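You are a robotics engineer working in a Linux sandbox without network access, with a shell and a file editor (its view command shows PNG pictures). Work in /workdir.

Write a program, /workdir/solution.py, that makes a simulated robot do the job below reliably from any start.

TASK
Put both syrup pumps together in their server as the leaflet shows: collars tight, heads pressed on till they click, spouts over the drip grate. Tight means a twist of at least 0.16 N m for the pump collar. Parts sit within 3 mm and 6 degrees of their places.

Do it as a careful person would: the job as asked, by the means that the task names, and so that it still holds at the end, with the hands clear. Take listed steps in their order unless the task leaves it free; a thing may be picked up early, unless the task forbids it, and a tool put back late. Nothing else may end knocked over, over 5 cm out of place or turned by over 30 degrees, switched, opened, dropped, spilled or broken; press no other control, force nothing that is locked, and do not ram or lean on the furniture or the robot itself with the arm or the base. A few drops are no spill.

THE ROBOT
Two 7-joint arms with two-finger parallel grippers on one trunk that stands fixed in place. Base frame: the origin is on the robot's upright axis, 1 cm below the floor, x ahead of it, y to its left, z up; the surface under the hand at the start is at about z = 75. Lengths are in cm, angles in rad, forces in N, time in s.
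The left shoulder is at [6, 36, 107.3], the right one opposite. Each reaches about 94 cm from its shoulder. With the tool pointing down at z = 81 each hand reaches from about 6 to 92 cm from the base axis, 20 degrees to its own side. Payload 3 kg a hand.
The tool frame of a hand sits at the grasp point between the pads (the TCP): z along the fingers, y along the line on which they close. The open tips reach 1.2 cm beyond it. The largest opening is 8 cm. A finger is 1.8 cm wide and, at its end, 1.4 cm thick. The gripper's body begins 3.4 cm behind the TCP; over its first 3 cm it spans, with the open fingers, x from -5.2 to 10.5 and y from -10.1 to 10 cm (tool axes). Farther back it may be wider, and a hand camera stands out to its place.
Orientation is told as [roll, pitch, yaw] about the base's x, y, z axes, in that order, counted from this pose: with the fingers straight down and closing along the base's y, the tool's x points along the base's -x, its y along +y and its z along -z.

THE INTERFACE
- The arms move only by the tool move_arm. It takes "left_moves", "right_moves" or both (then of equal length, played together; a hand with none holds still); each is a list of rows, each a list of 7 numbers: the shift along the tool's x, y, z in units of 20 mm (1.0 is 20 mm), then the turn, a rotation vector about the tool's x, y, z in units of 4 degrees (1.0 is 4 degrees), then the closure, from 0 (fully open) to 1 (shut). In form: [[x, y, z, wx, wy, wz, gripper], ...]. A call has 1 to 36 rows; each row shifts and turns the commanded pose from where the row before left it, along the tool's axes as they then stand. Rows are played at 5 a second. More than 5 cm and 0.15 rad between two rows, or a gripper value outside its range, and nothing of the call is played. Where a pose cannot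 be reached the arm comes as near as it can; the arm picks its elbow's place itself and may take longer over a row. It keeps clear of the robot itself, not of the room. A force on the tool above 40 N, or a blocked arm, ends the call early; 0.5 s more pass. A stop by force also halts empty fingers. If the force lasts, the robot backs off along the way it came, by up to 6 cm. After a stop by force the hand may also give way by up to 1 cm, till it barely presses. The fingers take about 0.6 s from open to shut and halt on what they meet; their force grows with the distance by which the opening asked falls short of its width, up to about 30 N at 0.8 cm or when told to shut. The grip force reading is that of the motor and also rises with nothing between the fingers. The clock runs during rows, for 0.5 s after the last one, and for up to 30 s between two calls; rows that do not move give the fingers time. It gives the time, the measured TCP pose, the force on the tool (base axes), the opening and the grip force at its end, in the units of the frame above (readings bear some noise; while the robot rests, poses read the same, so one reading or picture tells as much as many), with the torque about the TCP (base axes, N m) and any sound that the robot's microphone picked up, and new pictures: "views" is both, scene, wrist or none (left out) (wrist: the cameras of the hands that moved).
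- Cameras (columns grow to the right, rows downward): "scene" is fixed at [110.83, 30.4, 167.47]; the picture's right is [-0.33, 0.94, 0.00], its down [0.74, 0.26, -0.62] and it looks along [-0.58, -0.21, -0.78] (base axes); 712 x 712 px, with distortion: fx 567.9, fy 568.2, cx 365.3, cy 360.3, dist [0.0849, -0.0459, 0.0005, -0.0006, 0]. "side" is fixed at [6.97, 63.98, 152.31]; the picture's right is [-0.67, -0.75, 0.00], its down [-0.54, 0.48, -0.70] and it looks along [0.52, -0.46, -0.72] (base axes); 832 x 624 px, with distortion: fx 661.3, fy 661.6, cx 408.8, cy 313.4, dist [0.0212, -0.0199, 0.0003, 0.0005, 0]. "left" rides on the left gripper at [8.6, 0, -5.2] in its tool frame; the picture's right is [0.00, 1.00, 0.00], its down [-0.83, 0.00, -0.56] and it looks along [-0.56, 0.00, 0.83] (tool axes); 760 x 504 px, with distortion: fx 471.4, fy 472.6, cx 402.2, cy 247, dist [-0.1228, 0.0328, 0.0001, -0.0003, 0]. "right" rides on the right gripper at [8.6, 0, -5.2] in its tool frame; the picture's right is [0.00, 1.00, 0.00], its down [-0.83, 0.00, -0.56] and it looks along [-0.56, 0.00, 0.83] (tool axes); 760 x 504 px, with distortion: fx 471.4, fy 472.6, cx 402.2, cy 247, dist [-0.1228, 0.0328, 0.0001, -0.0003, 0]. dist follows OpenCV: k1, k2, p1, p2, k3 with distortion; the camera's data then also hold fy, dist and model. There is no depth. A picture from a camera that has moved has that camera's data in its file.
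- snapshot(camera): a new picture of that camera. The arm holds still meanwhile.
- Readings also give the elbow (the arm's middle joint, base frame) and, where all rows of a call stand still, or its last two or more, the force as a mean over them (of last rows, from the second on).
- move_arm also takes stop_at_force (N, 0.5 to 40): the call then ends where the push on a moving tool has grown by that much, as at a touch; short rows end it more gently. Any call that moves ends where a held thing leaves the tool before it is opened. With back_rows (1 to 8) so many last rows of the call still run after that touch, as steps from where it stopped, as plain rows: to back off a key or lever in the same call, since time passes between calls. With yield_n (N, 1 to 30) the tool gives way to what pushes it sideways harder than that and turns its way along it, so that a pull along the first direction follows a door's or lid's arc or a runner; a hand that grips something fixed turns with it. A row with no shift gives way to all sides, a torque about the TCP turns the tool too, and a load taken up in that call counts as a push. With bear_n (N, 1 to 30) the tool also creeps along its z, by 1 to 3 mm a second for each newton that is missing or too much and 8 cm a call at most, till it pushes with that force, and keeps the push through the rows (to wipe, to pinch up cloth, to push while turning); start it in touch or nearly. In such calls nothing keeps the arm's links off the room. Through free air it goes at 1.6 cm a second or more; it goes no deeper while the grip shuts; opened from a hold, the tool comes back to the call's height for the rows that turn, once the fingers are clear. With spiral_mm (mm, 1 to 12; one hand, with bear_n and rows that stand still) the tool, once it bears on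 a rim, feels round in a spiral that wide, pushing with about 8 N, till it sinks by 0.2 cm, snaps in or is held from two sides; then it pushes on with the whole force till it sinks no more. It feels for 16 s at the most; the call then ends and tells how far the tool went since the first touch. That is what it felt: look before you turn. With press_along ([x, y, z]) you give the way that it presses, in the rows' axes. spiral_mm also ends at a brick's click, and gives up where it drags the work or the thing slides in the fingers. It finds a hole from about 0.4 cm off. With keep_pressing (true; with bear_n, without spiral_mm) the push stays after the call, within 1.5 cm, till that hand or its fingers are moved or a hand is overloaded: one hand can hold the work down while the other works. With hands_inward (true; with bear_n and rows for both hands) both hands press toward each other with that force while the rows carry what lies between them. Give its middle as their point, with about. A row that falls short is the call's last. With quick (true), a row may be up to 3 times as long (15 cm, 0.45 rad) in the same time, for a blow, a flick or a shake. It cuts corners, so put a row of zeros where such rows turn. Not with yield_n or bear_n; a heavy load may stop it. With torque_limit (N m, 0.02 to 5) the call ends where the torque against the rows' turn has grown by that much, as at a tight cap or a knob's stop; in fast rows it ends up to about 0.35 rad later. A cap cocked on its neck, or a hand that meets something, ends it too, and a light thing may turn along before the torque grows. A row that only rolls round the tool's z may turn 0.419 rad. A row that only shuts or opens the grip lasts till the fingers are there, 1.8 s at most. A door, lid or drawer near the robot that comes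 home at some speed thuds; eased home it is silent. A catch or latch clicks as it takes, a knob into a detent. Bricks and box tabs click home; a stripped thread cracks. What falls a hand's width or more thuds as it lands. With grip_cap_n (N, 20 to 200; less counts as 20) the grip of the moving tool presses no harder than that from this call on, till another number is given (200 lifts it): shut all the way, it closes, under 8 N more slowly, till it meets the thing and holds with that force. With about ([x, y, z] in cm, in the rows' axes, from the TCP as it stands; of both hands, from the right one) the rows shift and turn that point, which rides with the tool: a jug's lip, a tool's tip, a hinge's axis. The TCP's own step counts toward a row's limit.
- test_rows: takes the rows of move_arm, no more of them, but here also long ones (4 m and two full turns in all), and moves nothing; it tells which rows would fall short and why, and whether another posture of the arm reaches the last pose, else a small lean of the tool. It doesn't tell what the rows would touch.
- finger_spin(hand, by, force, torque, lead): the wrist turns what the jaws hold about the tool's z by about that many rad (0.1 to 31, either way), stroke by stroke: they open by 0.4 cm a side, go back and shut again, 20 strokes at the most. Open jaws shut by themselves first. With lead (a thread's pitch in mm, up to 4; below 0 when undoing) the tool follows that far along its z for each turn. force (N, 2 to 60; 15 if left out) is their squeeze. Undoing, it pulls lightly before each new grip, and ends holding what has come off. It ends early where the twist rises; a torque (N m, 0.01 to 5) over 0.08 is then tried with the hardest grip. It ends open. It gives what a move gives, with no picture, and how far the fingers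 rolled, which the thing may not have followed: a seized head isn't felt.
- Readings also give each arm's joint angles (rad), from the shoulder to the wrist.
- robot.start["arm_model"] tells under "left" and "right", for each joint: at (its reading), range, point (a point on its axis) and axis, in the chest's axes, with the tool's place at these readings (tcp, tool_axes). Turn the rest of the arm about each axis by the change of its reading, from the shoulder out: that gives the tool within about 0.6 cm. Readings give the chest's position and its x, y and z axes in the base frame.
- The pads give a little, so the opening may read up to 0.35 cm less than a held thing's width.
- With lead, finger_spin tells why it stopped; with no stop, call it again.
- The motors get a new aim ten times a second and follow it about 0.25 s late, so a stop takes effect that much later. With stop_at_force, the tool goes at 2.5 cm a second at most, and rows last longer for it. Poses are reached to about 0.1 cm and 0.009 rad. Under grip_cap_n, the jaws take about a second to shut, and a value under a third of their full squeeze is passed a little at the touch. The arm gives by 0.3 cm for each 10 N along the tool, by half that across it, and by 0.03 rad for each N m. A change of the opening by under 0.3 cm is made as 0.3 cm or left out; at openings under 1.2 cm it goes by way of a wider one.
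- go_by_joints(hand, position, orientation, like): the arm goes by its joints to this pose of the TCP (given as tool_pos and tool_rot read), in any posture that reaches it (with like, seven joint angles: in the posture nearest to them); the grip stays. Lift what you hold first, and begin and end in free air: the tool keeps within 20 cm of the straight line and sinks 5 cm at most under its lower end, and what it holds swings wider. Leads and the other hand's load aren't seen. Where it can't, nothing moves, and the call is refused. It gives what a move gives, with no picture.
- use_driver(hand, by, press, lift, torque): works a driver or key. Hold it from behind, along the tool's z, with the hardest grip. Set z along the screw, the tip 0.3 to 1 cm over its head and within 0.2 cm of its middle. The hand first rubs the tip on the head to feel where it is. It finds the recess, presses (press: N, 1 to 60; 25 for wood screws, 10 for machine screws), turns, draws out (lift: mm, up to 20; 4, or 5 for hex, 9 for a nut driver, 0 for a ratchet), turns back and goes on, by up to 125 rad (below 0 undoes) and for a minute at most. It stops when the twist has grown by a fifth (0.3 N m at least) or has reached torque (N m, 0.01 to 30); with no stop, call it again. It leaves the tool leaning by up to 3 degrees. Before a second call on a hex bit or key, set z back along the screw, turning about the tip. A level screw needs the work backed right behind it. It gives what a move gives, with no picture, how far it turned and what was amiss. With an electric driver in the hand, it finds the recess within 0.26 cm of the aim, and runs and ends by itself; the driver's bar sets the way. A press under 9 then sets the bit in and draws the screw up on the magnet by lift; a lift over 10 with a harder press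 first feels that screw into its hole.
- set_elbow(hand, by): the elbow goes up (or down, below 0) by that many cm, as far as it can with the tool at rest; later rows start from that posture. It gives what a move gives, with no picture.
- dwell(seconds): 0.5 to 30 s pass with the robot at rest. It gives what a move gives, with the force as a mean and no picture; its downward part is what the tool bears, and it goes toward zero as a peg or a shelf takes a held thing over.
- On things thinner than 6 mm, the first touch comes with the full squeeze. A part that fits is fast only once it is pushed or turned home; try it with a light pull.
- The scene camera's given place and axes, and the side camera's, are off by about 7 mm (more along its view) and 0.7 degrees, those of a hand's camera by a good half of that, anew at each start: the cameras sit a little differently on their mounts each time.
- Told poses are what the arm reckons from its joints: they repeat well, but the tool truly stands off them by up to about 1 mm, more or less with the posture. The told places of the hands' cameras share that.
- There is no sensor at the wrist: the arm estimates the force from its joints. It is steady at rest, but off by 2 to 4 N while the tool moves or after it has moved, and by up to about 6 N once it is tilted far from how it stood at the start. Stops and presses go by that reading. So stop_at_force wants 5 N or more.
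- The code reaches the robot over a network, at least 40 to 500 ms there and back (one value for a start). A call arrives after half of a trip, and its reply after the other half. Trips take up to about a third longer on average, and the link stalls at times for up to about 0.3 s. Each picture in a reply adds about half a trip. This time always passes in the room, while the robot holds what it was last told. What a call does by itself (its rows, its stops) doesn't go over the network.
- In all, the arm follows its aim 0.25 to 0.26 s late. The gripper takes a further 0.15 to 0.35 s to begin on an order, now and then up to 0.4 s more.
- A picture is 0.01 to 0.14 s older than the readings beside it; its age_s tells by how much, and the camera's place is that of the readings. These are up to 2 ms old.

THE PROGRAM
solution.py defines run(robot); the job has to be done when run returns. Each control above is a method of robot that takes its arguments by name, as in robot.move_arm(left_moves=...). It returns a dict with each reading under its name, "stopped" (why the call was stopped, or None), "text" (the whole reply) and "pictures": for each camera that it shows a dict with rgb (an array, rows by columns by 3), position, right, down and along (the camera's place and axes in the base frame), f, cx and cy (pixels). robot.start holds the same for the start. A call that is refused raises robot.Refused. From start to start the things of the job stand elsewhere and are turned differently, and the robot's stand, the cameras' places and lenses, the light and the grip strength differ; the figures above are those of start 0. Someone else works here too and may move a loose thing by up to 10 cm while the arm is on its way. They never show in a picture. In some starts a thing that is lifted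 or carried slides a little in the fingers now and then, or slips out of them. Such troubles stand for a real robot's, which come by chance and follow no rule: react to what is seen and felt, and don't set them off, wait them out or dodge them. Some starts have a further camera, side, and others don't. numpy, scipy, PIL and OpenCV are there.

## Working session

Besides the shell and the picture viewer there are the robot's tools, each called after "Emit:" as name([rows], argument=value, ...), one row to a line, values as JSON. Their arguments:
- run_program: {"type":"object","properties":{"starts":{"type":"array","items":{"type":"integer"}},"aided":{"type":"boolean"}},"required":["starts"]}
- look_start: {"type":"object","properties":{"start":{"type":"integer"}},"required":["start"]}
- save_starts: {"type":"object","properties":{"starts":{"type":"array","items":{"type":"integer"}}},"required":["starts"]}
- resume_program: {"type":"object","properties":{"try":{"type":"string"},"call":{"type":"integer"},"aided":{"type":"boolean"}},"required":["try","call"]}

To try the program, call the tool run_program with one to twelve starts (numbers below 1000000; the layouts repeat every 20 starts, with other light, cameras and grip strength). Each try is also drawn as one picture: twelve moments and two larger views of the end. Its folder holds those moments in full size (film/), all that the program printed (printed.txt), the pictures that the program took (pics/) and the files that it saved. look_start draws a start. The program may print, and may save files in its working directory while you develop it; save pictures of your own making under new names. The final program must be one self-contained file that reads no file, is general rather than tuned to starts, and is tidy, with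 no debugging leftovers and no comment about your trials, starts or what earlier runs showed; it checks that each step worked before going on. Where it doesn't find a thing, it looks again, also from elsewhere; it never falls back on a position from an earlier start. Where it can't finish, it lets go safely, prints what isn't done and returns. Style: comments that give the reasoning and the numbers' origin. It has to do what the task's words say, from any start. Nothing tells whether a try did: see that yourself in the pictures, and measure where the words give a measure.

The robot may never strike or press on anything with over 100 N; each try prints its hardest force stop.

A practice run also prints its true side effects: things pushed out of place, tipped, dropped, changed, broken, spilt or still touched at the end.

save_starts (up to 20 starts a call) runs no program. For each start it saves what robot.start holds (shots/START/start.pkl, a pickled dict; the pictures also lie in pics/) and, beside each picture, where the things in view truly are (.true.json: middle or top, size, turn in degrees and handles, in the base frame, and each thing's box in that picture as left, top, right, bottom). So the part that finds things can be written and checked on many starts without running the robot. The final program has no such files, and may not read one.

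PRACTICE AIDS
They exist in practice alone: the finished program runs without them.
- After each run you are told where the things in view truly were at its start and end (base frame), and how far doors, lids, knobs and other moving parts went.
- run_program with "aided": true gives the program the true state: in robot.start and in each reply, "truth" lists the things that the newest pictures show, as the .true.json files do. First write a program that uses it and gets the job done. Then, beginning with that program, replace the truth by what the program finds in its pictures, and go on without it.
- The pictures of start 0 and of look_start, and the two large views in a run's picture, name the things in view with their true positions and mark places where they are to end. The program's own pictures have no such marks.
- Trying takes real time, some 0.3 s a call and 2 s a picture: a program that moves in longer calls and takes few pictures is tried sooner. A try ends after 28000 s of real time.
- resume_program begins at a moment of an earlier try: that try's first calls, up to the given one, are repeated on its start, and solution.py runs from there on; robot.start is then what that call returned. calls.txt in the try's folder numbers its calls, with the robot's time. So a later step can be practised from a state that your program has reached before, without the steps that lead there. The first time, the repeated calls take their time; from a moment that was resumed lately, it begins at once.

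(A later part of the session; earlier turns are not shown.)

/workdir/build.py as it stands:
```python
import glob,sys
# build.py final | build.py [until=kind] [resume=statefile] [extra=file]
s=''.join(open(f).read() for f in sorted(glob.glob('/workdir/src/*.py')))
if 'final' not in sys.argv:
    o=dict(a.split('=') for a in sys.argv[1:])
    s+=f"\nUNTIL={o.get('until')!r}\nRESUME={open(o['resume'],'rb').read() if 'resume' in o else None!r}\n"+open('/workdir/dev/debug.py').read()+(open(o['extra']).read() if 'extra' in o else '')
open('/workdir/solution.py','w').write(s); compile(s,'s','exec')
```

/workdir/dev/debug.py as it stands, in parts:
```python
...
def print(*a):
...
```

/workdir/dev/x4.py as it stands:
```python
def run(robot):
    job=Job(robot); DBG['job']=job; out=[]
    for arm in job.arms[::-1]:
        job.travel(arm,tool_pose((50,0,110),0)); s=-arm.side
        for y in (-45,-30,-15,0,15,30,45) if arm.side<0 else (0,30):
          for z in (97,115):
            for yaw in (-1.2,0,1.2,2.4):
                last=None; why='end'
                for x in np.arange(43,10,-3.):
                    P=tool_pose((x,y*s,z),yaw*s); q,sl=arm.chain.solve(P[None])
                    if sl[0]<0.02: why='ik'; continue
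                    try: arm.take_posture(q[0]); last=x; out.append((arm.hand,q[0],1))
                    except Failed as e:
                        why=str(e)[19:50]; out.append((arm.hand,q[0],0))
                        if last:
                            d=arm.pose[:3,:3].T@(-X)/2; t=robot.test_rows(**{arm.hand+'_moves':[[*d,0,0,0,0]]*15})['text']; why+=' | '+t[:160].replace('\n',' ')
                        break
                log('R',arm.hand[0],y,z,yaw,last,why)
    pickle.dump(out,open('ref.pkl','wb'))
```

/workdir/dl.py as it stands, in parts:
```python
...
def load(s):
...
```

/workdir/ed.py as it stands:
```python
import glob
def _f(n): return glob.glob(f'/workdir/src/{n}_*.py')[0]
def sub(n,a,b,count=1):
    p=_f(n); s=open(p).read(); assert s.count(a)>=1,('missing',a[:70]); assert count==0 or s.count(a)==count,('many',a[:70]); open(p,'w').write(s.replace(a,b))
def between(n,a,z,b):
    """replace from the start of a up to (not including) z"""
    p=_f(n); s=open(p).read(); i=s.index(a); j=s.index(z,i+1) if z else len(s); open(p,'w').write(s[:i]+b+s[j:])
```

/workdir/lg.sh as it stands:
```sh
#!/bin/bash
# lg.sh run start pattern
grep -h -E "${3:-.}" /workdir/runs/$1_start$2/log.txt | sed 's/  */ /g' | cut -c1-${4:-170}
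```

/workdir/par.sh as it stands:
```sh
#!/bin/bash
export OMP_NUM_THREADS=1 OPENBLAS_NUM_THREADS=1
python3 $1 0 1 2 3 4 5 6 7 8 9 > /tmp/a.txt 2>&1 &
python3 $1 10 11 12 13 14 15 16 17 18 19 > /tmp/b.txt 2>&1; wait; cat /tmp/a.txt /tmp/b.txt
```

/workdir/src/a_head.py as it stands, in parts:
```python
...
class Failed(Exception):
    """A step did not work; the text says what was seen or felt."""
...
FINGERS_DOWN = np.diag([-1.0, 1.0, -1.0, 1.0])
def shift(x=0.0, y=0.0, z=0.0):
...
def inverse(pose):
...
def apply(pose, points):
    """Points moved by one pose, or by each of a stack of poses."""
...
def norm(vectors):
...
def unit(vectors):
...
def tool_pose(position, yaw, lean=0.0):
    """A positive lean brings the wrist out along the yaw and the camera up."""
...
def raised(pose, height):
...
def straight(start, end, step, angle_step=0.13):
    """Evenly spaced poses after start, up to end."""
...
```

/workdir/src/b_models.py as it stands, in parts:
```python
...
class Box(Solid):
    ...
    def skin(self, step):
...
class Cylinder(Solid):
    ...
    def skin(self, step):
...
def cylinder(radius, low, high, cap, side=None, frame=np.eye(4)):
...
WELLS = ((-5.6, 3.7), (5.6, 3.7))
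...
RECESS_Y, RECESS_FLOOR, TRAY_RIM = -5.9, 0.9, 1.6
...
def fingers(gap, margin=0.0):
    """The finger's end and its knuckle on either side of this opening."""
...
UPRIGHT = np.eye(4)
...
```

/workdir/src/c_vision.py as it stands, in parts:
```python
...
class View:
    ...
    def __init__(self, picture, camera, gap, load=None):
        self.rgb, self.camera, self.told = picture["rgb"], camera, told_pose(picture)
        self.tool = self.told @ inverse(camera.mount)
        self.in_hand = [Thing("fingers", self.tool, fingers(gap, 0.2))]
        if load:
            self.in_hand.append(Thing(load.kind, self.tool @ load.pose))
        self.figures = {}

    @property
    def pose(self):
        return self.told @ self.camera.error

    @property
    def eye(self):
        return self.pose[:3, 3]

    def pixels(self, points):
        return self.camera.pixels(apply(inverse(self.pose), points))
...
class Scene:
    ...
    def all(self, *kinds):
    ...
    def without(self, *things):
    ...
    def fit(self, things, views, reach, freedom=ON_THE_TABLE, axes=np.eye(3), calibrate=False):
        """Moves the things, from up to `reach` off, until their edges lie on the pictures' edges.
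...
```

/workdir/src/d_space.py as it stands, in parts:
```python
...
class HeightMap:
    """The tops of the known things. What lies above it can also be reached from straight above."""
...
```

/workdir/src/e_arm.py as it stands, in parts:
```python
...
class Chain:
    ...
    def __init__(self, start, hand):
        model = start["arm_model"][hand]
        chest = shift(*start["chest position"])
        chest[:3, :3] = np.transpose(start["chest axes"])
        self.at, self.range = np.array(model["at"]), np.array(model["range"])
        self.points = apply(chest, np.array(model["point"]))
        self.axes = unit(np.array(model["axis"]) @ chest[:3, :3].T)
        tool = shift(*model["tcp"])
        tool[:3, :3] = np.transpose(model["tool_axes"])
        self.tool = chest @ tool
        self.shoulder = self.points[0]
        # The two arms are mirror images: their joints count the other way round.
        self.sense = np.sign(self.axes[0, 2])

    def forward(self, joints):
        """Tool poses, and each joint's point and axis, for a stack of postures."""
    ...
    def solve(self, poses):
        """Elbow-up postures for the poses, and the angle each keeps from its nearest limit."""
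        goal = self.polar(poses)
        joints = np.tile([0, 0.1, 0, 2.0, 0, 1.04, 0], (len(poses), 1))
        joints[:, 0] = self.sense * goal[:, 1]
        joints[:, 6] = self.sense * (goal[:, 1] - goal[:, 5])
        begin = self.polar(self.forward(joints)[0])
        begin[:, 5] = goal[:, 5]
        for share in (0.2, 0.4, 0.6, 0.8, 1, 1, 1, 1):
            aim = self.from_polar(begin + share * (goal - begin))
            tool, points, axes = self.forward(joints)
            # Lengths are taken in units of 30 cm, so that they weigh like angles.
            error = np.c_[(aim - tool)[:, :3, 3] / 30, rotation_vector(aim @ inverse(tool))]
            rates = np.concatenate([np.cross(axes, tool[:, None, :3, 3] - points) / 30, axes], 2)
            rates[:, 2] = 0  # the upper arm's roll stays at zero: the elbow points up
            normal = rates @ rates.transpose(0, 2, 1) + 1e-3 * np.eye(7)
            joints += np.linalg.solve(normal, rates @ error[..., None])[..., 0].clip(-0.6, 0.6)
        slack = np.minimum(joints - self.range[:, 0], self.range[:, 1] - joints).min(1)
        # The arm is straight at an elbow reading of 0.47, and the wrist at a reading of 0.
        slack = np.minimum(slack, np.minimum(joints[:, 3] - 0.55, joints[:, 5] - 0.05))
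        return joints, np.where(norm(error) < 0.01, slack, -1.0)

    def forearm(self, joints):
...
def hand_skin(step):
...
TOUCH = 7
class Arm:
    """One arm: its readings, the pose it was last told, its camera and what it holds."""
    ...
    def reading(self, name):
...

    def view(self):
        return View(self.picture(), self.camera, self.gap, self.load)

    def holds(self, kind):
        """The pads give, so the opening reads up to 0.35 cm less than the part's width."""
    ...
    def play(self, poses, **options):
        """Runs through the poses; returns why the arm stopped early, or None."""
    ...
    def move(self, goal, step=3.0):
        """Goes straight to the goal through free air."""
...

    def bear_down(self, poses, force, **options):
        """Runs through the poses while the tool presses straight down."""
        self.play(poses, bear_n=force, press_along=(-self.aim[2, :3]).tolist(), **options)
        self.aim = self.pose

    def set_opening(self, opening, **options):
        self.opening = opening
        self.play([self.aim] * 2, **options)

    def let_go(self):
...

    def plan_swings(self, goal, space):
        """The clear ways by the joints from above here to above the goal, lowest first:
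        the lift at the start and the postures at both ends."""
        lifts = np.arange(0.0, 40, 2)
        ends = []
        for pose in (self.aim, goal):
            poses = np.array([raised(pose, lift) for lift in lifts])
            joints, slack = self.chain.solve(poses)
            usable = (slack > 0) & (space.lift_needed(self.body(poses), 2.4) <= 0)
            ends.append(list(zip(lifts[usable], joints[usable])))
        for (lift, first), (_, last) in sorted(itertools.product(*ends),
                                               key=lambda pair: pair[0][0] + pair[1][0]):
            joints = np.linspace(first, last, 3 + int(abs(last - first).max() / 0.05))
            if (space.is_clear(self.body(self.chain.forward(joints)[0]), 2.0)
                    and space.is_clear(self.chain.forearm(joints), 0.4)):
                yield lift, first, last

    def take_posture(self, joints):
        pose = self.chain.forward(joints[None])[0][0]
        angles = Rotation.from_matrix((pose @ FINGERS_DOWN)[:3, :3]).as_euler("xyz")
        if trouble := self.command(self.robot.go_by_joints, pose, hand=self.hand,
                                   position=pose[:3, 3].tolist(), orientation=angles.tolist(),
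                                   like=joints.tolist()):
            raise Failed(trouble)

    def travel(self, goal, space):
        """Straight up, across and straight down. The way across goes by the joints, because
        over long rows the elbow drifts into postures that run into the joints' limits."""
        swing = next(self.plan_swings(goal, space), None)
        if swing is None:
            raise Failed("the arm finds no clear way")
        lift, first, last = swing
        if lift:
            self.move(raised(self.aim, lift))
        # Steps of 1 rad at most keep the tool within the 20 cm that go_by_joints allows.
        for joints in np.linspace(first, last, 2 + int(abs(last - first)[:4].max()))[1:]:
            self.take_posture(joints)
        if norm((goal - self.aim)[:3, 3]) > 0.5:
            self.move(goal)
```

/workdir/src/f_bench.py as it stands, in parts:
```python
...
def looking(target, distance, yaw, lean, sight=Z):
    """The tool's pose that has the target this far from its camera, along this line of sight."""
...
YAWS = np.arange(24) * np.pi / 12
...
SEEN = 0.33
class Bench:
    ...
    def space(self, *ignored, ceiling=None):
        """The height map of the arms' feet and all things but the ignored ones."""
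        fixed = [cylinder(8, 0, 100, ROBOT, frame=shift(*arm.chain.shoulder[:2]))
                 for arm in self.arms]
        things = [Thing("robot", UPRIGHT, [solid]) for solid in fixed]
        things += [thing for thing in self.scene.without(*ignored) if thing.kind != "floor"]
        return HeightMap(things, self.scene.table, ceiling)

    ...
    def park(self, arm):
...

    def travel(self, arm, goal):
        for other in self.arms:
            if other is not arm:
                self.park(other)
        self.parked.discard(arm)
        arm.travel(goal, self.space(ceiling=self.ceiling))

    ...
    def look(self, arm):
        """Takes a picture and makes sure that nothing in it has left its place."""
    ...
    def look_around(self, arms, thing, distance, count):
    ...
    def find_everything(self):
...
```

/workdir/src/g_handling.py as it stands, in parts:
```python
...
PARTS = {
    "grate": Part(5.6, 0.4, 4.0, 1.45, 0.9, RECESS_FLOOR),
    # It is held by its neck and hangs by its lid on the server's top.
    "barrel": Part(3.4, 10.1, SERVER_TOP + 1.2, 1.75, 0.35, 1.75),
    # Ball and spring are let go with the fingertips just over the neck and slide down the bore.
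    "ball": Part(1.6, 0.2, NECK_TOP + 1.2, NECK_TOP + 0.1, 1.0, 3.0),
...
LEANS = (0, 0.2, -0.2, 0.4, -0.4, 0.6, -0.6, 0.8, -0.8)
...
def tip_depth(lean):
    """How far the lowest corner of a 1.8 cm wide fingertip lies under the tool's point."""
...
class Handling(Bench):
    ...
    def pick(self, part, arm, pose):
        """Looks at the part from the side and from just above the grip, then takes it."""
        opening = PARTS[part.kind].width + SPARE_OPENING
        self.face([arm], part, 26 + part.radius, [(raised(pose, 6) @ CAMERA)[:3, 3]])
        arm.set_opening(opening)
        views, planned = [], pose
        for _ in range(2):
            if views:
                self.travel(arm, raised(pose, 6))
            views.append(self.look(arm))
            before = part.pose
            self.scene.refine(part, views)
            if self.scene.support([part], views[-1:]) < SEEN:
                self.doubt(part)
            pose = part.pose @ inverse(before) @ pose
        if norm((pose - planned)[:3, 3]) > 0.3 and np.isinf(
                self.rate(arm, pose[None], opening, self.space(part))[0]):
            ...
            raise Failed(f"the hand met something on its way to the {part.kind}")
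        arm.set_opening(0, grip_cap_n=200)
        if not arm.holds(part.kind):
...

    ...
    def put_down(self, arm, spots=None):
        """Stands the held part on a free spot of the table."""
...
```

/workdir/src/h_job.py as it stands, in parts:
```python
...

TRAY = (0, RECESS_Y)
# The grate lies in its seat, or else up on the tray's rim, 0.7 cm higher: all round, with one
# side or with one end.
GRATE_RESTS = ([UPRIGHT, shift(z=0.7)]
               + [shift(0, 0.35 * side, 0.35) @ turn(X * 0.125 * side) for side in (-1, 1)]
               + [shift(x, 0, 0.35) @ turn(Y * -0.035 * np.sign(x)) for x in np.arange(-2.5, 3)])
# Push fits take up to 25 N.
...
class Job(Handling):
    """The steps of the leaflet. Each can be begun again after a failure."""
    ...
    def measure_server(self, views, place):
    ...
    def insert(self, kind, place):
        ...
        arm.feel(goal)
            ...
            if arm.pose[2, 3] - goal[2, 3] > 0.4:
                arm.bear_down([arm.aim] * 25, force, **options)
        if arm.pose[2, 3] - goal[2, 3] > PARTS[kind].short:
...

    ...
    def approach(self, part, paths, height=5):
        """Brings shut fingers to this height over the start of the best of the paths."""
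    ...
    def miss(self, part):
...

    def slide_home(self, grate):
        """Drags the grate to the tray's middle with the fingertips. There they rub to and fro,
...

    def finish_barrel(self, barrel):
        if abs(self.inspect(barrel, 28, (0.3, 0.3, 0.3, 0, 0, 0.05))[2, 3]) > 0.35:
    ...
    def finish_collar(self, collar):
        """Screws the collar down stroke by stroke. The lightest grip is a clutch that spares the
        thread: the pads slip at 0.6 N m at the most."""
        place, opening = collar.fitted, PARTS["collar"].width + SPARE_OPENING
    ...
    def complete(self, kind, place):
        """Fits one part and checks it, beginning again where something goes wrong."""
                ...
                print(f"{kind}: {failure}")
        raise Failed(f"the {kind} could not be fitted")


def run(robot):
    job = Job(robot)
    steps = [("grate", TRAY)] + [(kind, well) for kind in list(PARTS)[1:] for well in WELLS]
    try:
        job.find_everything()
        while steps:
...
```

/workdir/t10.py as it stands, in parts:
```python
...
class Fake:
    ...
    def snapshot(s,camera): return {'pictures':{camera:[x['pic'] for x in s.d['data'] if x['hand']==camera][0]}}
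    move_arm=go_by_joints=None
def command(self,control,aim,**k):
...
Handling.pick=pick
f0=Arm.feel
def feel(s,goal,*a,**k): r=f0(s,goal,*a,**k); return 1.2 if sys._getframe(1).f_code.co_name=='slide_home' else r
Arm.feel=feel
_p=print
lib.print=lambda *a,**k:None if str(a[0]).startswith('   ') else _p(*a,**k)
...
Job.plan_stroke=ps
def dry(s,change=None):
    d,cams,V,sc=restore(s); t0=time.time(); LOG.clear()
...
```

```bash
cd /workdir && cat > e1.py <<'EOF'
from ed import *
between('h','    def slide_home(','    def finish_barrel','''    def sweep(self, grate, points, way, height):
        """Moves the fingertips, at this height, along the way up to the handiest of the points.
        All is in the tray's frame."""
        frame, paths, onward = self.frame(TRAY), [], unit(way)
        for yaw, lean in itertools.product(YAWS, LEANS):
            pose = tool_pose((0, 0, height + tip_depth(lean)), yaw, lean)
            tips = apply(pose, skin(fingers(0)[::2], 0.2))
            tips = tips[tips[:, 2] < GRATE_TOP + 0.3] * (1, 1, 0)
            foremost = tips[tips @ onward > (tips @ onward).max() - 0.05].mean(0)
            paths += [[frame @ shift(*point - foremost - way * left) @ pose
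                       for left in (1, 0.66, 0.33, 0)] for point in points]
        arm, path = self.approach(grate, paths)
        self.look(arm)
        if arm.feel(raised(path[0], GRATE_TOP + 0.9 - height), 0.5) > 0.5 or arm.feel(path[0]) > 1:
            raise Failed("the hand met something on its way to the grate")
        arm.feel(path[-1], force=10)
        arm.move(shift(*frame[:3, :3] @ (Z - onward) / 2) @ arm.pose)

    def locate_grate(self, grate):
        """Returns whether it lies in its seat. A free fit can't tell its many parallel edges
        apart, so each way in which it can rest is tried on the pictures."""
        views = self.look_around(self.arms, grate, 28, 2)
        self.measure_server(views, TRAY)
        fits = []
        for rest in GRATE_RESTS:
            grate.pose = raised(self.frame(TRAY), RECESS_FLOOR) @ rest
            fits.append((self.scene.fit([grate], views, 0.4), rest is UPRIGHT, grate.pose))
        print("   rests", np.array([fit[0] for fit in fits]))
        support, seated, grate.pose = max(fits, key=lambda fit: fit[0])
        if support < SEEN:
            self.miss(grate)
        return seated

    def finish_grate(self, grate):
        """Pushes the grate off the tray's rim until it drops into its seat. Each push ends 0.35 cm
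        past the seat, which the play in the tray and the give of the fingers take up."""
        for _ in range(4):
            x = (inverse(self.frame(TRAY)) @ grate.pose)[0, 3]
            if abs(x) > 0.25:
                end = X * np.sign(x)
                self.sweep(grate, [9.65 * end], -(abs(x) + 1.8) * end, TRAY_RIM + 0.3)
            else:
                # No finger fits behind it, so it is drawn forward by its top, then pushed back.
                along = np.outer((0, -3, 3, -6, 6), X)
                self.sweep(grate, along - 2 * Y, -1.5 * Y, GRATE_TOP - 0.2)
                self.sweep(grate, along - 2.45 * Y, 2.5 * Y, TRAY_RIM + 0.3)
            grate.pose = raised(self.frame(TRAY), RECESS_FLOOR)
            if self.locate_grate(grate):
                return
        raise Failed("the grate does not lie flat in its tray")

''')
sub('h','for x in np.arange(-2.5, 3)]','for x in np.arange(-7.5, 8)]')
sub('h','TRAY = (0, RECESS_Y)\n','TRAY, GRATE_TOP = (0, RECESS_Y), RECESS_FLOOR + 1.8\n')
between('e','    def bear_down','    def set_opening','''    def bear_down(self, force, **options):
        """Presses straight down for 5 s, then eases off."""
        down = (-self.aim[2, :3]).tolist()
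        self.play([self.aim] * 25, bear_n=force, press_along=down, **options)
        if self.reading("force")[2] > TOUCH:
            self.play([self.aim] * 5, bear_n=4, press_along=down)
        self.aim = self.pose

''')
sub('h','arm.bear_down([arm.aim] * 25, ','arm.bear_down(',0)
sub('e','''    def view(self):
''','''    def view(self):
        # A picture is up to 0.14 s older than its pose, so the arm has to come to rest first.
        self.command(self.robot.dwell, self.aim, seconds=0.6)
''')
sub('f','''        """The height map of the arms' feet and all things but the ignored ones."""
        fixed = [cylinder(8, 0, 100, ROBOT, frame=shift(*arm.chain.shoulder[:2]))''','''        """The height map of all things but the ignored ones, and of the arms' shoulders, from
        whose axes the robot keeps a hand 14 cm away."""
        fixed = [cylinder(13.5, 0, 140, ROBOT, frame=shift(*arm.chain.shoulder[:2]))''')
between('e','    def take_posture','    def travel','''    def swing(self, first, last):
        """From one posture to the next. Near the other arm go_by_joints refuses ways that rows
        can still take; where they can't either, that posture is not planned again."""
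        count = 2 + int(abs(last - first).max() / 0.03)
        poses = self.chain.forward(np.linspace(first, last, count))[0]
        angles = Rotation.from_matrix((poses[-1] @ FINGERS_DOWN)[:3, :3]).as_euler("xyz")
        if self.command(self.robot.go_by_joints, poses[-1], hand=self.hand, like=last.tolist(),
                        position=poses[-1, :3, 3].tolist(), orientation=angles.tolist()):
            nearest = norm((poses - self.aim).reshape(count, -1)).argmin()
            if trouble := self.play(straight(self.aim, poses[nearest], 3) + [*poses[nearest:]]):
                self.chain.barred.append(last)
                raise Failed(trouble)

''')
sub('e','''        for joints in np.linspace(first, last, 2 + int(abs(last - first)[:4].max()))[1:]:
            self.take_posture(joints)
''','''        postures = np.linspace(first, last, 2 + int(abs(last - first)[:4].max()))
        for pair in itertools.pairwise(postures):
            self.swing(*pair)
''')
sub('e','''        swing = next(self.plan_swings(goal, space), None)
        if swing is None:
            raise Failed("the arm finds no clear way")
        lift, first, last = swing
''','''        lift, first, last = self.plan_swing(goal, space)
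''')
sub('e','''    def plan_swings(self, goal, space):
        """The clear ways by the joints from above here to above the goal, lowest first:''','''    def plan_swing(self, goal, space):
        """The lowest clear way by the joints from above here to above the goal:''')
sub('e','''                yield lift, first, last
''','''                return lift, first, last
        raise Failed("the arm finds no clear way")
''')
sub('e','''        self.sense = np.sign(self.axes[0, 2])
''','''        self.sense = np.sign(self.axes[0, 2])
        self.barred = []  # postures that the robot would not take
''')
sub('e','''        return joints, np.where(norm(error) < 0.01, slack, -1.0)
''','''        for barred in self.barred:
            slack[abs(joints - barred).max(1) < 0.3] = -1
        return joints, np.where(norm(error) < 0.01, slack, -1.0)
''')
s=open('t10.py').read()
i=s.index("f0=Arm.feel"); j=s.index("_p=print")
s=(s[:i]+s[j:]).replace('move_arm=go_by_joints=None','move_arm=go_by_joints=dwell=None').replace("def dry(","Job.look_into_bore=lambda s,p:s.approach(p,[[looking(s.frame(p.fitted)[:3,3]+Z*33.35,0,y,l)] for l in (.3,.6,.85) for y in YAWS],0)\nl0=Job.locate_grate\ndef lg(s,g): l0(s,g); s.k=getattr(s,'k',0)+1; return s.k>1\nJob.locate_grate=lg\ndef dry(")
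open('t10.py','w').write(s)
EOF
python3 e1.py; ./par.sh t10.py 2>&1 | grep -v "^Both" | uniq -c | cut -c1-200 | head -50
```

```text
      1 0 graR0.2 barL0.0 barL0.0 balR0.0 balR0.0 sprL0.0 sprL0.0 pluR0.0 pluR0.0 colR0.0 [l13] colL0.2 [l16] heaR0.0 heaL0.2 374 calls 39 s
      8 barrel: the arm finds no clear way
      1 Stopped: the barrel could not be fitted. Not done: barrel, barrel, ball, ball, spring, spring, plunger, plunger, collar, collar, head, head.
      1 Traceback (most recent call last):
      1   File "/workdir/t10.py", line 37, in <module>
      1     for s in map(int,sys.argv[1:]): dry(s)
      1                                     ~~~^^^
      1   File "/workdir/t10.py", line 35, in dry
      1     Bench.find_everything=fe; r=Fake(d); run(r); print(s,' '.join(LOG),r.n,'calls',round(time.time()-t0),'s',flush=True)
      1                                          ~~~^^^
      1   File "<string>", line 1913, in run
      1   File "<string>", line 1489, in put_down
      1   File "<string>", line 1470, in carry
      1   File "<string>", line 1205, in travel
      1   File "<string>", line 1133, in travel
      1   File "<string>", line 1115, in plan_swing
      1 lib.Failed: the arm finds no clear way
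      8 plunger: the arm finds no clear way
      1 Stopped: the plunger could not be fitted. Not done: plunger, collar, collar, head, head.
      1 10 graR0.2 barL0.0 barL0.0 barL0.0 balL0.0 balR0.0 sprL0.0 sprR0.2 pluR0.0 pluL0.0 pluL0.0 pluL0.0 pluL0.0 pluL0.0 pluL0.0 pluL0.0 pluL0.0 267 calls 48 s
      1 11 graL0.4 barL0.0 barL0.2 balL0.0 balL0.2 sprL0.0 pluL0.0 sprL0.4 pluL0.0 pluL0.2 colL0.0 [l7] colL0.8 [l6] heaL0.2 heaL0.4 353 calls 37 s
      8 head: the arm finds no clear way
      1 Stopped: the head could not be fitted. Not done: head.
      1 12 graL0.4 barL0.0 barL0.0 balL0.0 balL0.0 sprL0.0 sprR0.0 pluR0.0 pluR0.0 colL0.0 [l16] colL0.2 [l17] heaR0.0 heaL0.2 heaL0.2 heaL0.2 heaL0.2 heaL0.2 heaL0.2 heaL0.2 heaL0.2 389 calls 45 s
      8 grate: the arm finds no clear way
      1 Stopped: the grate could not be fitted. Not done: grate, barrel, barrel, ball, ball, spring, spring, plunger, plunger, collar, collar, head, head.
      1 13 graR0.2 graR0.2 graR0.2 graR0.2 graR0.2 graR0.2 graR0.2 graR0.2 48 calls 12 s
      8 collar: the arm finds no clear way
      1 Stopped: the collar could not be fitted. Not done: collar, head, head.
      1 14 graR0.2 barL0.0 barL0.0 balL0.0 balR0.0 sprR0.0 sprL0.0 pluR0.0 pluR0.0 colL0.0 [l13] colL0.2 colL0.2 colL0.2 colL0.2 colL0.2 colL0.2 colL0.2 colL0.2 300 calls 42 s
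      8 barrel: the arm finds no clear way
      1 Stopped: the barrel could not be fitted. Not done: barrel, ball, ball, spring, spring, plunger, plunger, collar, collar, head, head.
      1 Traceback (most recent call last):
      1   File "/workdir/t10.py", line 37, in <module>
      1     for s in map(int,sys.argv[1:]): dry(s)
      1                                     ~~~^^^
      1   File "/workdir/t10.py", line 35, in dry
      1     Bench.find_everything=fe; r=Fake(d); run(r); print(s,' '.join(LOG),r.n,'calls',round(time.time()-t0),'s',flush=True)
      1                                          ~~~^^^
      1   File "<string>", line 1913, in run
      1   File "<string>", line 1489, in put_down
      1   File "<string>", line 1470, in carry
      1   File "<string>", line 1205, in travel
      1   File "<string>", line 1133, in travel
      1   File "<string>", line 1115, in plan_swing
      1 lib.Failed: the arm finds no clear way
```

```bash
cd /workdir && cat > e1.py <<'EOF'
from ed import *
between('f','        """The height map of all things but','    @property\n    def ceiling','''        """The height map of all things but the ignored ones."""
        things = self.scene.without(*ignored, *self.scene.all("floor"))
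        return HeightMap(things, self.scene.table, ceiling)

''')
sub('e','''        for barred in self.barred:
            slack[abs(joints - barred).max(1) < 0.3] = -1
        return joints, np.where(norm(error) < 0.01, slack, -1.0)
''','''        # The robot keeps a hand 9 cm from the axis of its own shoulder and 14 cm from the other's.
        hand = apply(poses, hand_skin(6))[..., :2]
        near = [norm(hand - self.shoulder[:2] * (1, mirror)).min(1) < room
                for mirror, room in ((1, 9), (-1, 14))]
        near += [abs(joints - barred).max(1) < 0.3 for barred in self.barred]
        slack = np.where(np.any(near, 0), np.minimum(slack, 0), slack)
        return joints, np.where(norm(error) < 0.01, slack, -1.0)
''')
sub('e','''        for pose in (self.aim, goal):
''','''        for pose, least in ((self.aim, -0.1), (goal, 0)):
''')
sub('e','usable = (slack > 0) &','usable = (slack > least) &')
between('h','def run(robot)',None,'''def run(robot):
    job = Job(robot)
    steps = [("grate", TRAY)] + [(kind, well) for kind in list(PARTS)[1:] for well in WELLS]
    try:
        job.find_everything()
        while steps:
            job.complete(*steps[0])
            steps.pop(0)
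        print("Both pumps are put together.")
    except Failed as failure:
        print(f"Stopped: {failure}. Not done: {', '.join(kind for kind, _ in steps)}.")
    for arm in sorted(job.arms, key=lambda arm: not arm.load):
        try:
            job.stand_clear(arm)
        except Failed as failure:
            print(f"The {arm.hand} hand is not clear: {failure}.")
''')
sub('h','''        raise Failed(f"the {kind} could not be fitted")
''','''        raise Failed(f"the {kind} could not be fitted")

    def stand_clear(self, arm):
        if arm.load and arm.holds(arm.load.kind):
            self.put_down(arm)
        arm.let_go()
        self.park(arm)
''')
EOF
python3 e1.py; ./par.sh t10.py 2>&1 | grep -v "^Both" | uniq -c | sed 's/0\.//g; s/^ *1 //' | cut -c1-200 | head -50
```

```text
0 graR2 barL0 barL0 balR0 balR0 sprL0 sprL0 pluR0 pluR0 colR0 [l13] colL2 [l16] heaR0 heaL2 348 calls 32 s
1 graL2 barL0 barL2 balL0 balL2 sprL0 sprL0 pluR0 pluR0 colR0 [l18] colR0 [r15] heaL0 heaR2 342 calls 34 s
grate: the grate was put down to be taken anew
2 graR2 graR2 barL0 barL0 balL0 balR0 sprL0 sprL8 pluR0 pluR0 colL0 [l17] colR0 [r13] heaR2 heaL4 366 calls 33 s
3 graR4 barL0 barL2 balR0 balR2 sprR0 sprR0 pluR0 pluR2 colR0 [l10] colL0 [r12] heaR0 heaR2 344 calls 32 s
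4 graL4 barL0 barL0 balL0 balL0 sprL0 sprL6 pluL0 pluR0 colL0 [l16] colL2 [l17] heaL2 heaL2 354 calls 31 s
plunger: the plunger was put down to be taken anew
5 graR4 barL0 barL0 balL0 balL0 sprR0 sprR2 pluR2 pluR0 pluR9 colL0 [r15] colL2 [r17] heaR0 heaR2 356 calls 31 s
6 pluL0 graL4 barL0 barL0 balL0 balR2 sprR0 sprL0 pluL0 pluL2 colL0 [l15] colL6 [l17] heaR0 heaL2 378 calls 36 s
7 graR4 barL0 barL0 balR2 balR2 sprL0 sprR4 pluR0 pluL0 colL0 [l14] colL0 [l16] heaR0 heaR2 345 calls 30 s
8 graR2 barL0 barL0 balR2 balR0 sprR0 sprR0 pluL0 pluR2 colR0 [r17] colR0 [r15] heaR0 heaL2 360 calls 29 s
9 graL4 barL0 barL0 balL0 balR0 sprL0 sprL0 pluL0 pluR2 colL0 [l16] colL0 [l16] heaL2 heaR2 353 calls 30 s
10 graR2 barL0 barL0 barL0 balL0 balR0 sprL0 sprR2 pluR0 pluL0 colR0 [l17] colL2 [l18] heaR0 heaL4 379 calls 46 s
11 graL4 barL0 barL2 balL0 balL2 sprL0 pluL0 sprL4 pluL0 pluL2 colL0 [l7] colL8 [l6] heaL2 heaL4 342 calls 35 s
12 graL4 barL0 barL0 balL0 balL0 sprL0 sprR0 pluR0 pluR0 colL0 [l16] colL2 [l17] heaR0 heaL2 362 calls 32 s
13 graR2 colR0 barL0 barL0 balL0 balL2 sprL0 sprL0 pluL0 pluR0 colR0 [l14] colL0 [l17] heaR6 heaL6 357 calls 43 s
14 graR2 barL0 barL0 balL0 balR0 sprR0 sprL0 pluR0 pluR0 colL0 [l13] colL2 [l16] heaR0 heaR4 342 calls 30 s
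15 graR4 barL0 barL0 balL0 balR4 sprR4 pluL0 sprR4 pluR0 pluL0 colL0 [l14] colR2 [l17] heaR0 heaL2 373 calls 37 s
16 graR2 barL0 barL0 balL0 balR0 sprR2 sprR2 pluL0 pluR2 colR0 [r14] colR4 [l15] heaR0 heaL0 347 calls 30 s
plunger: the plunger was put down to be taken anew
17 graL4 barL0 barL0 balL0 balL0 sprL0 sprR4 pluR0 pluL4 pluR9 colR0 [l15] colR0 [l14] heaR0 heaL2 366 calls 32 s
18 graR2 barR0 barR0 barL0 balL2 balR2 sprL0 sprL0 pluR0 pluR0 colR0 [r13] colR0 [l16] heaL0 heaL2 363 calls 82 s
19 graR2 barL0 barL0 balL0 balL2 sprL0 sprR0 pluL0 pluL2 colL0 [l18] colL2 [r18] heaR0 heaR2 348 calls 27 s
```

```bash
cd /workdir && python3 - <<'EOF'
from ed import *
sub('h','grip_cap_n=20','grip_cap_n=24')
sub('h','The lightest grip is a clutch that spares the\n        thread: the pads slip at 0.6 N m at the most.','A light grip is a clutch that spares the\n        thread: the pads slip at 0.7 N m at the most.')
EOF
python3 build.py
```

```text
Traceback (most recent call last):
  File "<stdin>", line 2, in <module>
  File "/workdir/ed.py", line 4, in sub
    p=_f(n); s=open(p).read(); assert s.count(a)>=1,('missing',a[:70]); assert count==0 or s.count(a)==count,('many',a[:70]); open(p,'w').write(s.replace(a,b))
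                                                                               ^^^^^^^^^^^^^^^^^^^^^^^^^^^^^
AssertionError: ('many', 'grip_cap_n=20')
```

Emit:
run_program(starts=[2,4,5,6], aided=true)

```text
start 2: the program ran to its end; ended at 210 s after 104 calls; force stops 0; side effects: none; picture: runs/022_start2/film.png
truly, at the start (base frame, cm): syrup server middle [49.6, 10.2, 79.6], turned 94.0 degrees; drip grate middle [28.2, 21.3, 74.9], turned -72.0 degrees; pump barrel middle [57.4, 31.2, 79.8], turned 84.0 degrees; valve ball middle [25.4, 5.7, 74.8], turned -14.0 degrees; pump spring middle [34.6, -10.1, 76.2], turned 36.0 degrees; pump plunger middle [30.7, -0.5, 78.4], turned -21.0 degrees; pump barrel middle [42.0, 48.4, 79.8], turned 134.0 degrees; valve ball middle [29.6, -21.1, 74.8], turned 7.0 degrees; pump spring middle [37.3, -15.6, 75.1], turned -74.0 degrees; pump plunger middle [33.1, 7.2, 78.4], turned -106.0 degrees; pump collar middle [43.6, 29.7, 75.1], turned 152.0 degrees; pump head middle [29.1, 35.8, 75.3], turned 89.0 degrees; pump collar middle [72.1, 45.7, 75.1], turned -28.0 degrees; pump head middle [26.1, 55.9, 75.3], turned 167.0 degrees; drying board middle [51.1, -17.1, 75.0], turned -75.0 degrees; syrup pump leaflet middle [75.5, -15.8, 87.2], turned -88.0 degrees
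truly, at the end (base frame, cm): syrup server middle [49.6, 10.2, 79.6], turned 94.0 degrees; drip grate middle [38.3, -37.2, 74.9], turned -180.0 degrees; pump barrel middle [57.4, 31.2, 79.8], turned 84.0 degrees; valve ball middle [25.4, 5.7, 74.8], turned -14.0 degrees; pump spring middle [34.6, -10.1, 76.2], turned 36.0 degrees; pump plunger middle [30.7, -0.5, 78.4], turned -21.0 degrees; pump barrel middle [42.0, 48.4, 79.8], turned 134.0 degrees; valve ball middle [29.6, -21.1, 74.8], turned 7.0 degrees; pump spring middle [37.3, -15.6, 75.1], turned -74.0 degrees; pump plunger middle [33.1, 7.2, 78.4], turned -106.0 degrees; pump collar middle [43.6, 29.7, 75.1], turned 152.0 degrees; pump head middle [29.1, 35.8, 75.3], turned 89.0 degrees; pump collar middle [72.1, 45.7, 75.1], turned -28.0 degrees; pump head middle [26.1, 55.9, 75.3], turned 167.0 degrees; breakfast box right side middle [30.9, -75.3, 74.1], turned to 0.0 degrees (shut 90.0, open 0.0); breakfast box right front ear middle [30.9, -63.6, 74.1], turned to -0.0 degrees (shut 90.0, open 0.0)
truly, parts that move: breakfast box inner wall turns from 90 (shut) to 0 (open) degrees: 0 at the start, 0 to 0 on the way, 0 at the end; breakfast box right side turns from 90 (shut) to 0 (open) degrees: 0 at the start, 0 to 0 on the way, 0 at the end; breakfast box right front ear turns from 90 (shut) to 0 (open) degrees: -0 at the start, -0 to -0 on the way, -0 at the end; breakfast box left front ear turns from 90 (shut) to 0 (open) degrees: -0 at the start, -0 to -0 on the way, -0 at the end
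[70 p18] grate: the grate was put down to be taken anew
[79 p20] grate: the grate is not seen where it was
[99 p24] grate: the arm fell short
[99 p24] grate: no hand can get at the grate
[99 p24] grate: no hand can get at the grate
[99 p24] grate: no hand can get at the grate
[99 p24] grate: no hand can get at the grate
[99 p24] grate: no hand can get at the grate
[99 p24] Stopped: the grate could not be fitted. Not done: grate, barrel, barrel, ball, ball, spring, spring, plunger, plunger, collar, collar, head, head.

start 4: the program ran to its end; ended at 1169 s after 669 calls; force stops 1, the hardest at 160 N; side effects: none; picture: runs/022_start4/film.png
truly, at the start (base frame, cm): syrup server middle [59.4, 17.3, 80.2], turned -89.0 degrees; drip grate middle [38.7, 14.3, 75.5], turned -88.0 degrees; pump barrel middle [77.1, 32.0, 80.4], turned 112.0 degrees; valve ball middle [49.9, -23.0, 75.4], turned -10.0 degrees; pump spring middle [40.5, -7.3, 76.8], turned 67.0 degrees; pump plunger middle [68.7, -10.3, 79.8], turned -34.0 degrees; pump barrel middle [74.5, 47.6, 80.4], turned 125.0 degrees; valve ball middle [38.3, -18.4, 75.4], turned -167.0 degrees; pump spring middle [61.3, 1.4, 76.8], turned -58.0 degrees; pump plunger middle [67.6, -15.1, 79.8], turned 174.0 degrees; pump collar middle [49.2, 34.4, 75.7], turned 53.0 degrees; pump head middle [39.5, 38.2, 76.0], turned -13.0 degrees; pump collar middle [64.1, 42.1, 75.7], turned 1.0 degrees; pump head middle [49.3, 51.9, 76.0], turned 76.0 degrees; drying board middle [65.9, -12.4, 75.6], turned -99.0 degrees; wrapped waffle middle [59.6, -42.5, 75.7], turned -6.0 degrees
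truly, at the end (base frame, cm): syrup server middle [60.3, 17.2, 80.2], turned -92.0 degrees; drip grate middle [54.4, 17.4, 76.4], turned -92.0 degrees; pump barrel middle [64.1, 22.7, 82.2], turned 87.0 degrees; valve ball middle [64.2, 22.6, 78.4], turned 57.0 degrees; pump spring middle [64.2, 22.7, 82.0], turned 122.0 degrees; pump plunger middle [64.1, 22.7, 88.7], turned -38.0 degrees; pump barrel middle [63.8, 11.5, 82.2], turned 87.0 degrees; valve ball middle [63.8, 11.5, 78.4], turned -172.0 degrees; pump spring middle [63.7, 11.5, 82.0], turned -52.0 degrees; pump plunger middle [63.8, 11.5, 88.7], turned 174.0 degrees; pump collar middle [63.8, 11.5, 87.3], turned 49.0 degrees; pump head middle [59.6, 11.6, 93.2], turned -92.0 degrees; pump collar middle [64.1, 22.7, 87.3], turned -2.0 degrees; pump head middle [60.0, 22.8, 93.2], turned -92.0 degrees; breakfast box right side middle [42.8, -72.7, 74.7], turned to 0.0 degrees (shut 90.0, open 0.0); breakfast box right front ear middle [42.9, -61.0, 74.7], turned to -0.0 degrees (shut 90.0, open 0.0)
truly, parts that move: breakfast box inner wall turns from 90 (shut) to 0 (open) degrees: 0 at the start, 0 to 0 on the way, 0 at the end; breakfast box right side turns from 90 (shut) to 0 (open) degrees: 0 at the start, 0 to 0 on the way, 0 at the end; breakfast box right front ear turns from 90 (shut) to 0 (open) degrees: -0 at the start, -0 to -0 on the way, -0 at the end; breakfast box front wall turns from 90 (shut) to 0 (open) degrees: -0 at the start, -0 to -0 on the way, -0 at the end; breakfast box wall top turns from 90 (shut) to 0 (open) degrees: -0 at the start, -0 to -0 on the way, -0 at the end; breakfast box left front ear turns from 90 (shut) to 0 (open) degrees: -0 at the start, -0 to -0 on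 the way, -0 at the end
[228 p49] spring: the server is not seen where it was
[618 p94] head: the head is not seen where it was
[665 p103] Both pumps are put together.

start 5: the program ran to its end; ended at 1097 s after 664 calls; force stops 0; side effects: none; picture: runs/022_start5/film.png
truly, at the start (base frame, cm): syrup server middle [61.3, -1.3, 80.1], turned 101.0 degrees; drip grate middle [41.3, 1.0, 75.4], turned -101.0 degrees; pump barrel middle [60.2, 24.7, 80.3], turned 124.0 degrees; valve ball middle [44.3, -22.4, 75.3], turned 102.0 degrees; pump spring middle [72.9, -42.4, 76.7], turned 176.0 degrees; pump plunger middle [49.7, -43.5, 75.5], turned -172.0 degrees; pump barrel middle [61.8, 38.6, 80.3], turned -40.0 degrees; valve ball middle [43.8, -27.3, 75.3], turned -14.0 degrees; pump spring middle [77.3, -12.4, 76.7], turned 61.0 degrees; pump plunger middle [78.7, -5.3, 78.9], turned -179.0 degrees; pump collar middle [73.7, 39.7, 75.6], turned -9.0 degrees; pump head middle [42.9, 22.3, 75.8], turned 115.0 degrees; pump collar middle [49.8, 39.8, 75.6], turned 71.0 degrees; pump head middle [40.6, 40.2, 75.8], turned 151.0 degrees; drying board middle [62.8, -27.1, 75.5], turned -89.0 degrees; syrup pump leaflet middle [92.7, -23.6, 87.8], turned -87.0 degrees
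truly, at the end (base frame, cm): syrup server middle [61.3, -1.3, 80.1], turned 101.0 degrees; drip grate middle [67.1, -0.1, 76.3], turned -79.0 degrees; pump barrel middle [58.7, -7.6, 82.1], turned 101.0 degrees; valve ball middle [58.8, -7.6, 78.3], turned 98.0 degrees; pump spring middle [58.7, -7.7, 81.9], turned 173.0 degrees; pump plunger middle [56.7, 3.3, 88.6], turned 105.0 degrees; pump barrel middle [56.7, 3.4, 82.1], turned -79.0 degrees; valve ball middle [56.7, 3.3, 78.3], turned 33.0 degrees; pump spring middle [56.6, 3.3, 81.9], turned 44.0 degrees; pump plunger middle [58.7, -7.6, 88.6], turned 179.0 degrees; pump collar middle [58.7, -7.6, 88.1], turned -15.0 degrees; pump head middle [42.9, 22.3, 75.8], turned 115.0 degrees; pump collar middle [49.8, 39.8, 75.6], turned 71.0 degrees; pump head middle [40.6, 40.2, 75.8], turned 151.0 degrees
truly, parts that move: breakfast box inner wall turns from 90 (shut) to 0 (open) degrees: 0 at the start, 0 to 0 on the way, 0 at the end
[68 p19] grate: the plunger is not seen where it was
[78 p22] grate: the grate can't be brought to its place in this grip
[123 p31] barrel: the server is not seen where it was
[273 p61] spring: the plunger is not seen where it was
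[373 p78] plunger: the plunger was put down to be taken anew
[400 p82] plunger: the plunger did not go in
[491 p95] collar: the robot refused (row 2 steps farther than a row can; nothing moved)
[515 p98] collar: the robot refused (row 1 steps farther than a row can; nothing moved)
[539 p101] collar: the robot refused (row 1 steps farther than a row can; nothing moved)
[563 p104] collar: the robot refused (row 1 steps farther than a row can; nothing moved)
[587 p107] collar: the robot refused (row 1 steps farther than a row can; nothing moved)
[611 p110] collar: the robot refused (row 1 steps farther than a row can; nothing moved)
[635 p113] collar: the robot refused (row 1 steps farther than a row can; nothing moved)
[659 p116] collar: the robot refused (row 1 steps farther than a row can; nothing moved)
[659 p116] Stopped: the collar could not be fitted. Not done: collar, collar, head, head.

start 6: the program ran to its end; ended at 401 s after 178 calls; force stops 0; side effects: none; picture: runs/022_start6/film.png
truly, at the start (base frame, cm): syrup server middle [49.1, 16.6, 79.1], turned -91.0 degrees; drip grate middle [29.7, 7.6, 74.4], turned -66.0 degrees; pump barrel middle [46.4, 37.3, 79.3], turned 70.0 degrees; valve ball middle [52.7, -0.6, 74.3], turned 15.0 degrees; pump spring middle [65.5, -8.6, 75.7], turned 30.0 degrees; pump plunger middle [63.4, 12.3, 77.9], turned -21.0 degrees; pump barrel middle [61.3, 51.4, 79.3], turned -137.0 degrees; valve ball middle [28.0, -12.3, 74.3], turned 16.0 degrees; pump spring middle [50.4, -13.6, 76.5], turned 129.0 degrees; pump plunger middle [44.3, -2.7, 77.9], turned 90.0 degrees; pump collar middle [30.1, 47.7, 74.6], turned -135.0 degrees; pump head middle [31.7, 28.5, 74.8], turned -146.0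 degrees; pump collar middle [71.5, 36.6, 74.6], turned 29.0 degrees; pump head middle [45.4, 51.8, 74.8], turned -35.0 degrees; drying board middle [46.9, -17.8, 74.5], turned -97.0 degrees; syrup pump leaflet middle [80.0, -0.3, 86.7], turned -94.0 degrees
truly, at the end (base frame, cm): syrup server middle [49.1, 16.6, 79.1], turned -91.0 degrees; drip grate middle [29.7, 7.6, 74.4], turned -66.0 degrees; pump barrel middle [46.4, 37.3, 79.3], turned 70.0 degrees; valve ball middle [52.7, -0.6, 74.3], turned 15.0 degrees; pump spring middle [65.5, -8.6, 75.7], turned 30.0 degrees; pump plunger middle [63.4, 12.3, 77.9], turned -21.0 degrees; pump barrel middle [61.3, 51.4, 79.3], turned -137.0 degrees; valve ball middle [28.0, -12.3, 74.3], turned 16.0 degrees; pump spring middle [50.4, -13.6, 76.5], turned 129.0 degrees; pump plunger middle [44.3, -2.7, 77.9], turned 90.0 degrees; pump collar middle [30.1, 47.7, 74.6], turned -135.0 degrees; pump head middle [31.7, 28.5, 74.8], turned -146.0 degrees; pump collar middle [71.5, 36.6, 74.6], turned 29.0 degrees; pump head middle [45.4, 51.8, 74.8], turned -35.0 degrees; breakfast box right side middle [32.5, -74.1, 73.6], turned to 0.0 degrees (shut 90.0, open 0.0); breakfast box right front ear middle [32.6, -62.3, 73.6], turned to -0.0 degrees (shut 90.0, open 0.0)
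truly, parts that move: breakfast box right side turns from 90 (shut) to 0 (open) degrees: 0 at the start, 0 to 0 on the way, 0 at the end; breakfast box right front ear turns from 90 (shut) to 0 (open) degrees: -0 at the start, -0 to -0 on the way, -0 at the end; breakfast box inner wall turns from 90 (shut) to 0 (open) degrees: 0 at the start, 0 to 0 on the way, 0 at the end
[55 p16] grate: the cup is not seen where it was
[72 p20] grate: the cup is not seen where it was
[89 p24] grate: the cup is not seen where it was
[106 p28] grate: the cup is not seen where it was
[123 p32] grate: the cup is not seen where it was
[140 p36] grate: the cup is not seen where it was
[157 p40] grate: the cup is not seen where it was
[174 p44] grate: the cup is not seen where it was
[174 p44] Stopped: the grate could not be fitted. Not done: grate, barrel, barrel, ball, ball, spring, spring, plunger, plunger, collar, collar, head, head.
```

```bash
cd /workdir && ./lg.sh 022 4 . 330 | grep -B7 -A5 "160 N"; ./lg.sh 022 4 | grep -B2 "head is not seen"; echo; ./lg.sh 022 2 "short|put_down|pick"; echo; ./lg.sh 022 5 | grep -B12 "did not go in" | grep -v server; ./lg.sh 022 5 "refused" | head -3
```

```text
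[212 p46] . l grip200 z 3.53 off [-0.03 0.02 -0.07] F [2.2 0.3 3.8] gap 2.3 
[212 p46] picked spring [-0.04 -0.02 0.01] a0.0 t0/0 42.1
[217 p47] server [-0.01 0. 0.05] a0.5 t0/0 [-0.03 0.08 0.06] a0.5 t0/0 0.7
[217 p47] load spring None [-0. 0.05 0.07] a0.0 t0/0 -> [-0. 0.05 0.07] a0.0 t0/0
[220 p48] server [-0.01 -0.01 0.05] a0.5 t0/0 [-0.04 0.06 0.06] a0.5 t0/0 0.66
[220 p48] load spring None [-0.03 0.08 0.05] a0.0 t0/0 -> [-0.03 0.08 0.05] a0.0 t0/0
[222 p48] . l stop7 z 14.7 off [ 0.03 0.07 -0.08] F [-0.2 0.4 1.2] gap 2.3 
[223 p48] . l z 15.5 off [ 0.36 -0.01 0.72] F [1.8 1.2 1.1] gap 2.48 stopped in row 1 (left hand): the force on the tool passed its limit at 160 N (the readings are from after the stop); the commanded pose is now the me 
[228 p49] ! spring: the server is not seen where it was
[244 p53] server [-0.05 0. 0.04] a0.3 t0/0 [-0.17 0.08 0.85] a-2.7 t0/0 0.87
[244 p53] ! bore spring -0.31 [-0.67 -0.77 -0.65 -0.58 -0.34]
[244 p53] ===== spring (5.6, 3.7) 384.8
[244 p53] pick spring left [61.29 1.49 74.54] lean 0.6 
[610 p92] ===== head (5.6, 3.7) 1069.2
[610 p92] pick head left [40.42 42.31 74.54] lean 0.2 
[618 p94] ! head: the head is not seen where it was

[49 p15] pick grate right [28.19 21.24 73.87] lean 0.2 
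[61 p17] picked grate [-0.04 -0.01 0.12] a-0.4 t0/0 26.1
[61 p17] put_down grate
[70 p18] pick grate right [ 34. -32. 73.87] lean 0.4 
[89 p23] pick grate left [ 38.33 -37.38 73.87] lean 0.2 
[99 p24] . l z 16.39 off [3.73 1.83 0.63] F [-0.2 -0.9 0.6] gap 6.9 the arm fell short [ 0.64 1.19 1.09 1.13 -1.14 1.35 -1.37]
[99 p24] ! grate: the arm fell short

[384 p80] . r stop7 z 1.62 off [ 0.02 -0.01 -0.05] F [-0.1 -1.7 2. ] gap 2.56 
[385 p80] . r grip200 z 1.62 off [ 0.02 -0.02 -0.05] F [ 0. -1.3 1.2] gap 1.28 
[385 p80] picked plunger [-0.02 -0.12 0.1 ] a0.0 t95/95 37.5
[391 p81] load plunger 0.61 [-0.03 -0.08 0.16] a0.0 t1/0 -> [ 0.07 -0.03 0.11] a0.0 t1/4
[394 p82] load plunger 0.72 [ 0.07 -0.05 0.09] a0.0 t4/0 -> [-0. -0.06 0.23] a0.0 t4/1
[396 p82] . r stop7 z 21.45 off [0.03 0.05 3.58] F [ 0.4 1.2 -0.1] gap 1.28 STOP 8 /23 
[397 p82] . r stop7 z 21.45 off [0.04 0.05 3.58] F [ 0.2 1.5 -0.1] gap 1.28 STOP 3 /18 
[398 p82] . r bear29 z 21.45 off [0.07 0.05 0. ] F [-4.1 -1.2 28.6] gap 1.28 
[399 p82] . r bear4 z 21.45 off [0.02 0.06 0. ] F [1. 1. 3.7] gap 1.28 
[400 p82] . r bear29 z 21.4 off [ 0.41 0. -0.05] F [1.5 2.7 5.4] gap 1.26 
[400 p82] ! plunger: the plunger did not go in
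[491 p95] . r z 13.71 off [0.48 0.44 0.17] F [ 1.8 0.8 -1.7] gap 4.52 the robot refused (row 2 steps farther than a row can; nothing moved) 
[491 p95] ! collar: the robot refused (row 2 steps farther than a row can; nothing moved)
[515 p98] . r z 13.66 off [0.46 0.38 0.11] F [0.6 0.5 0.5] gap 4.46 the robot refused (row 1 steps farther than a row can; nothing moved) 
```

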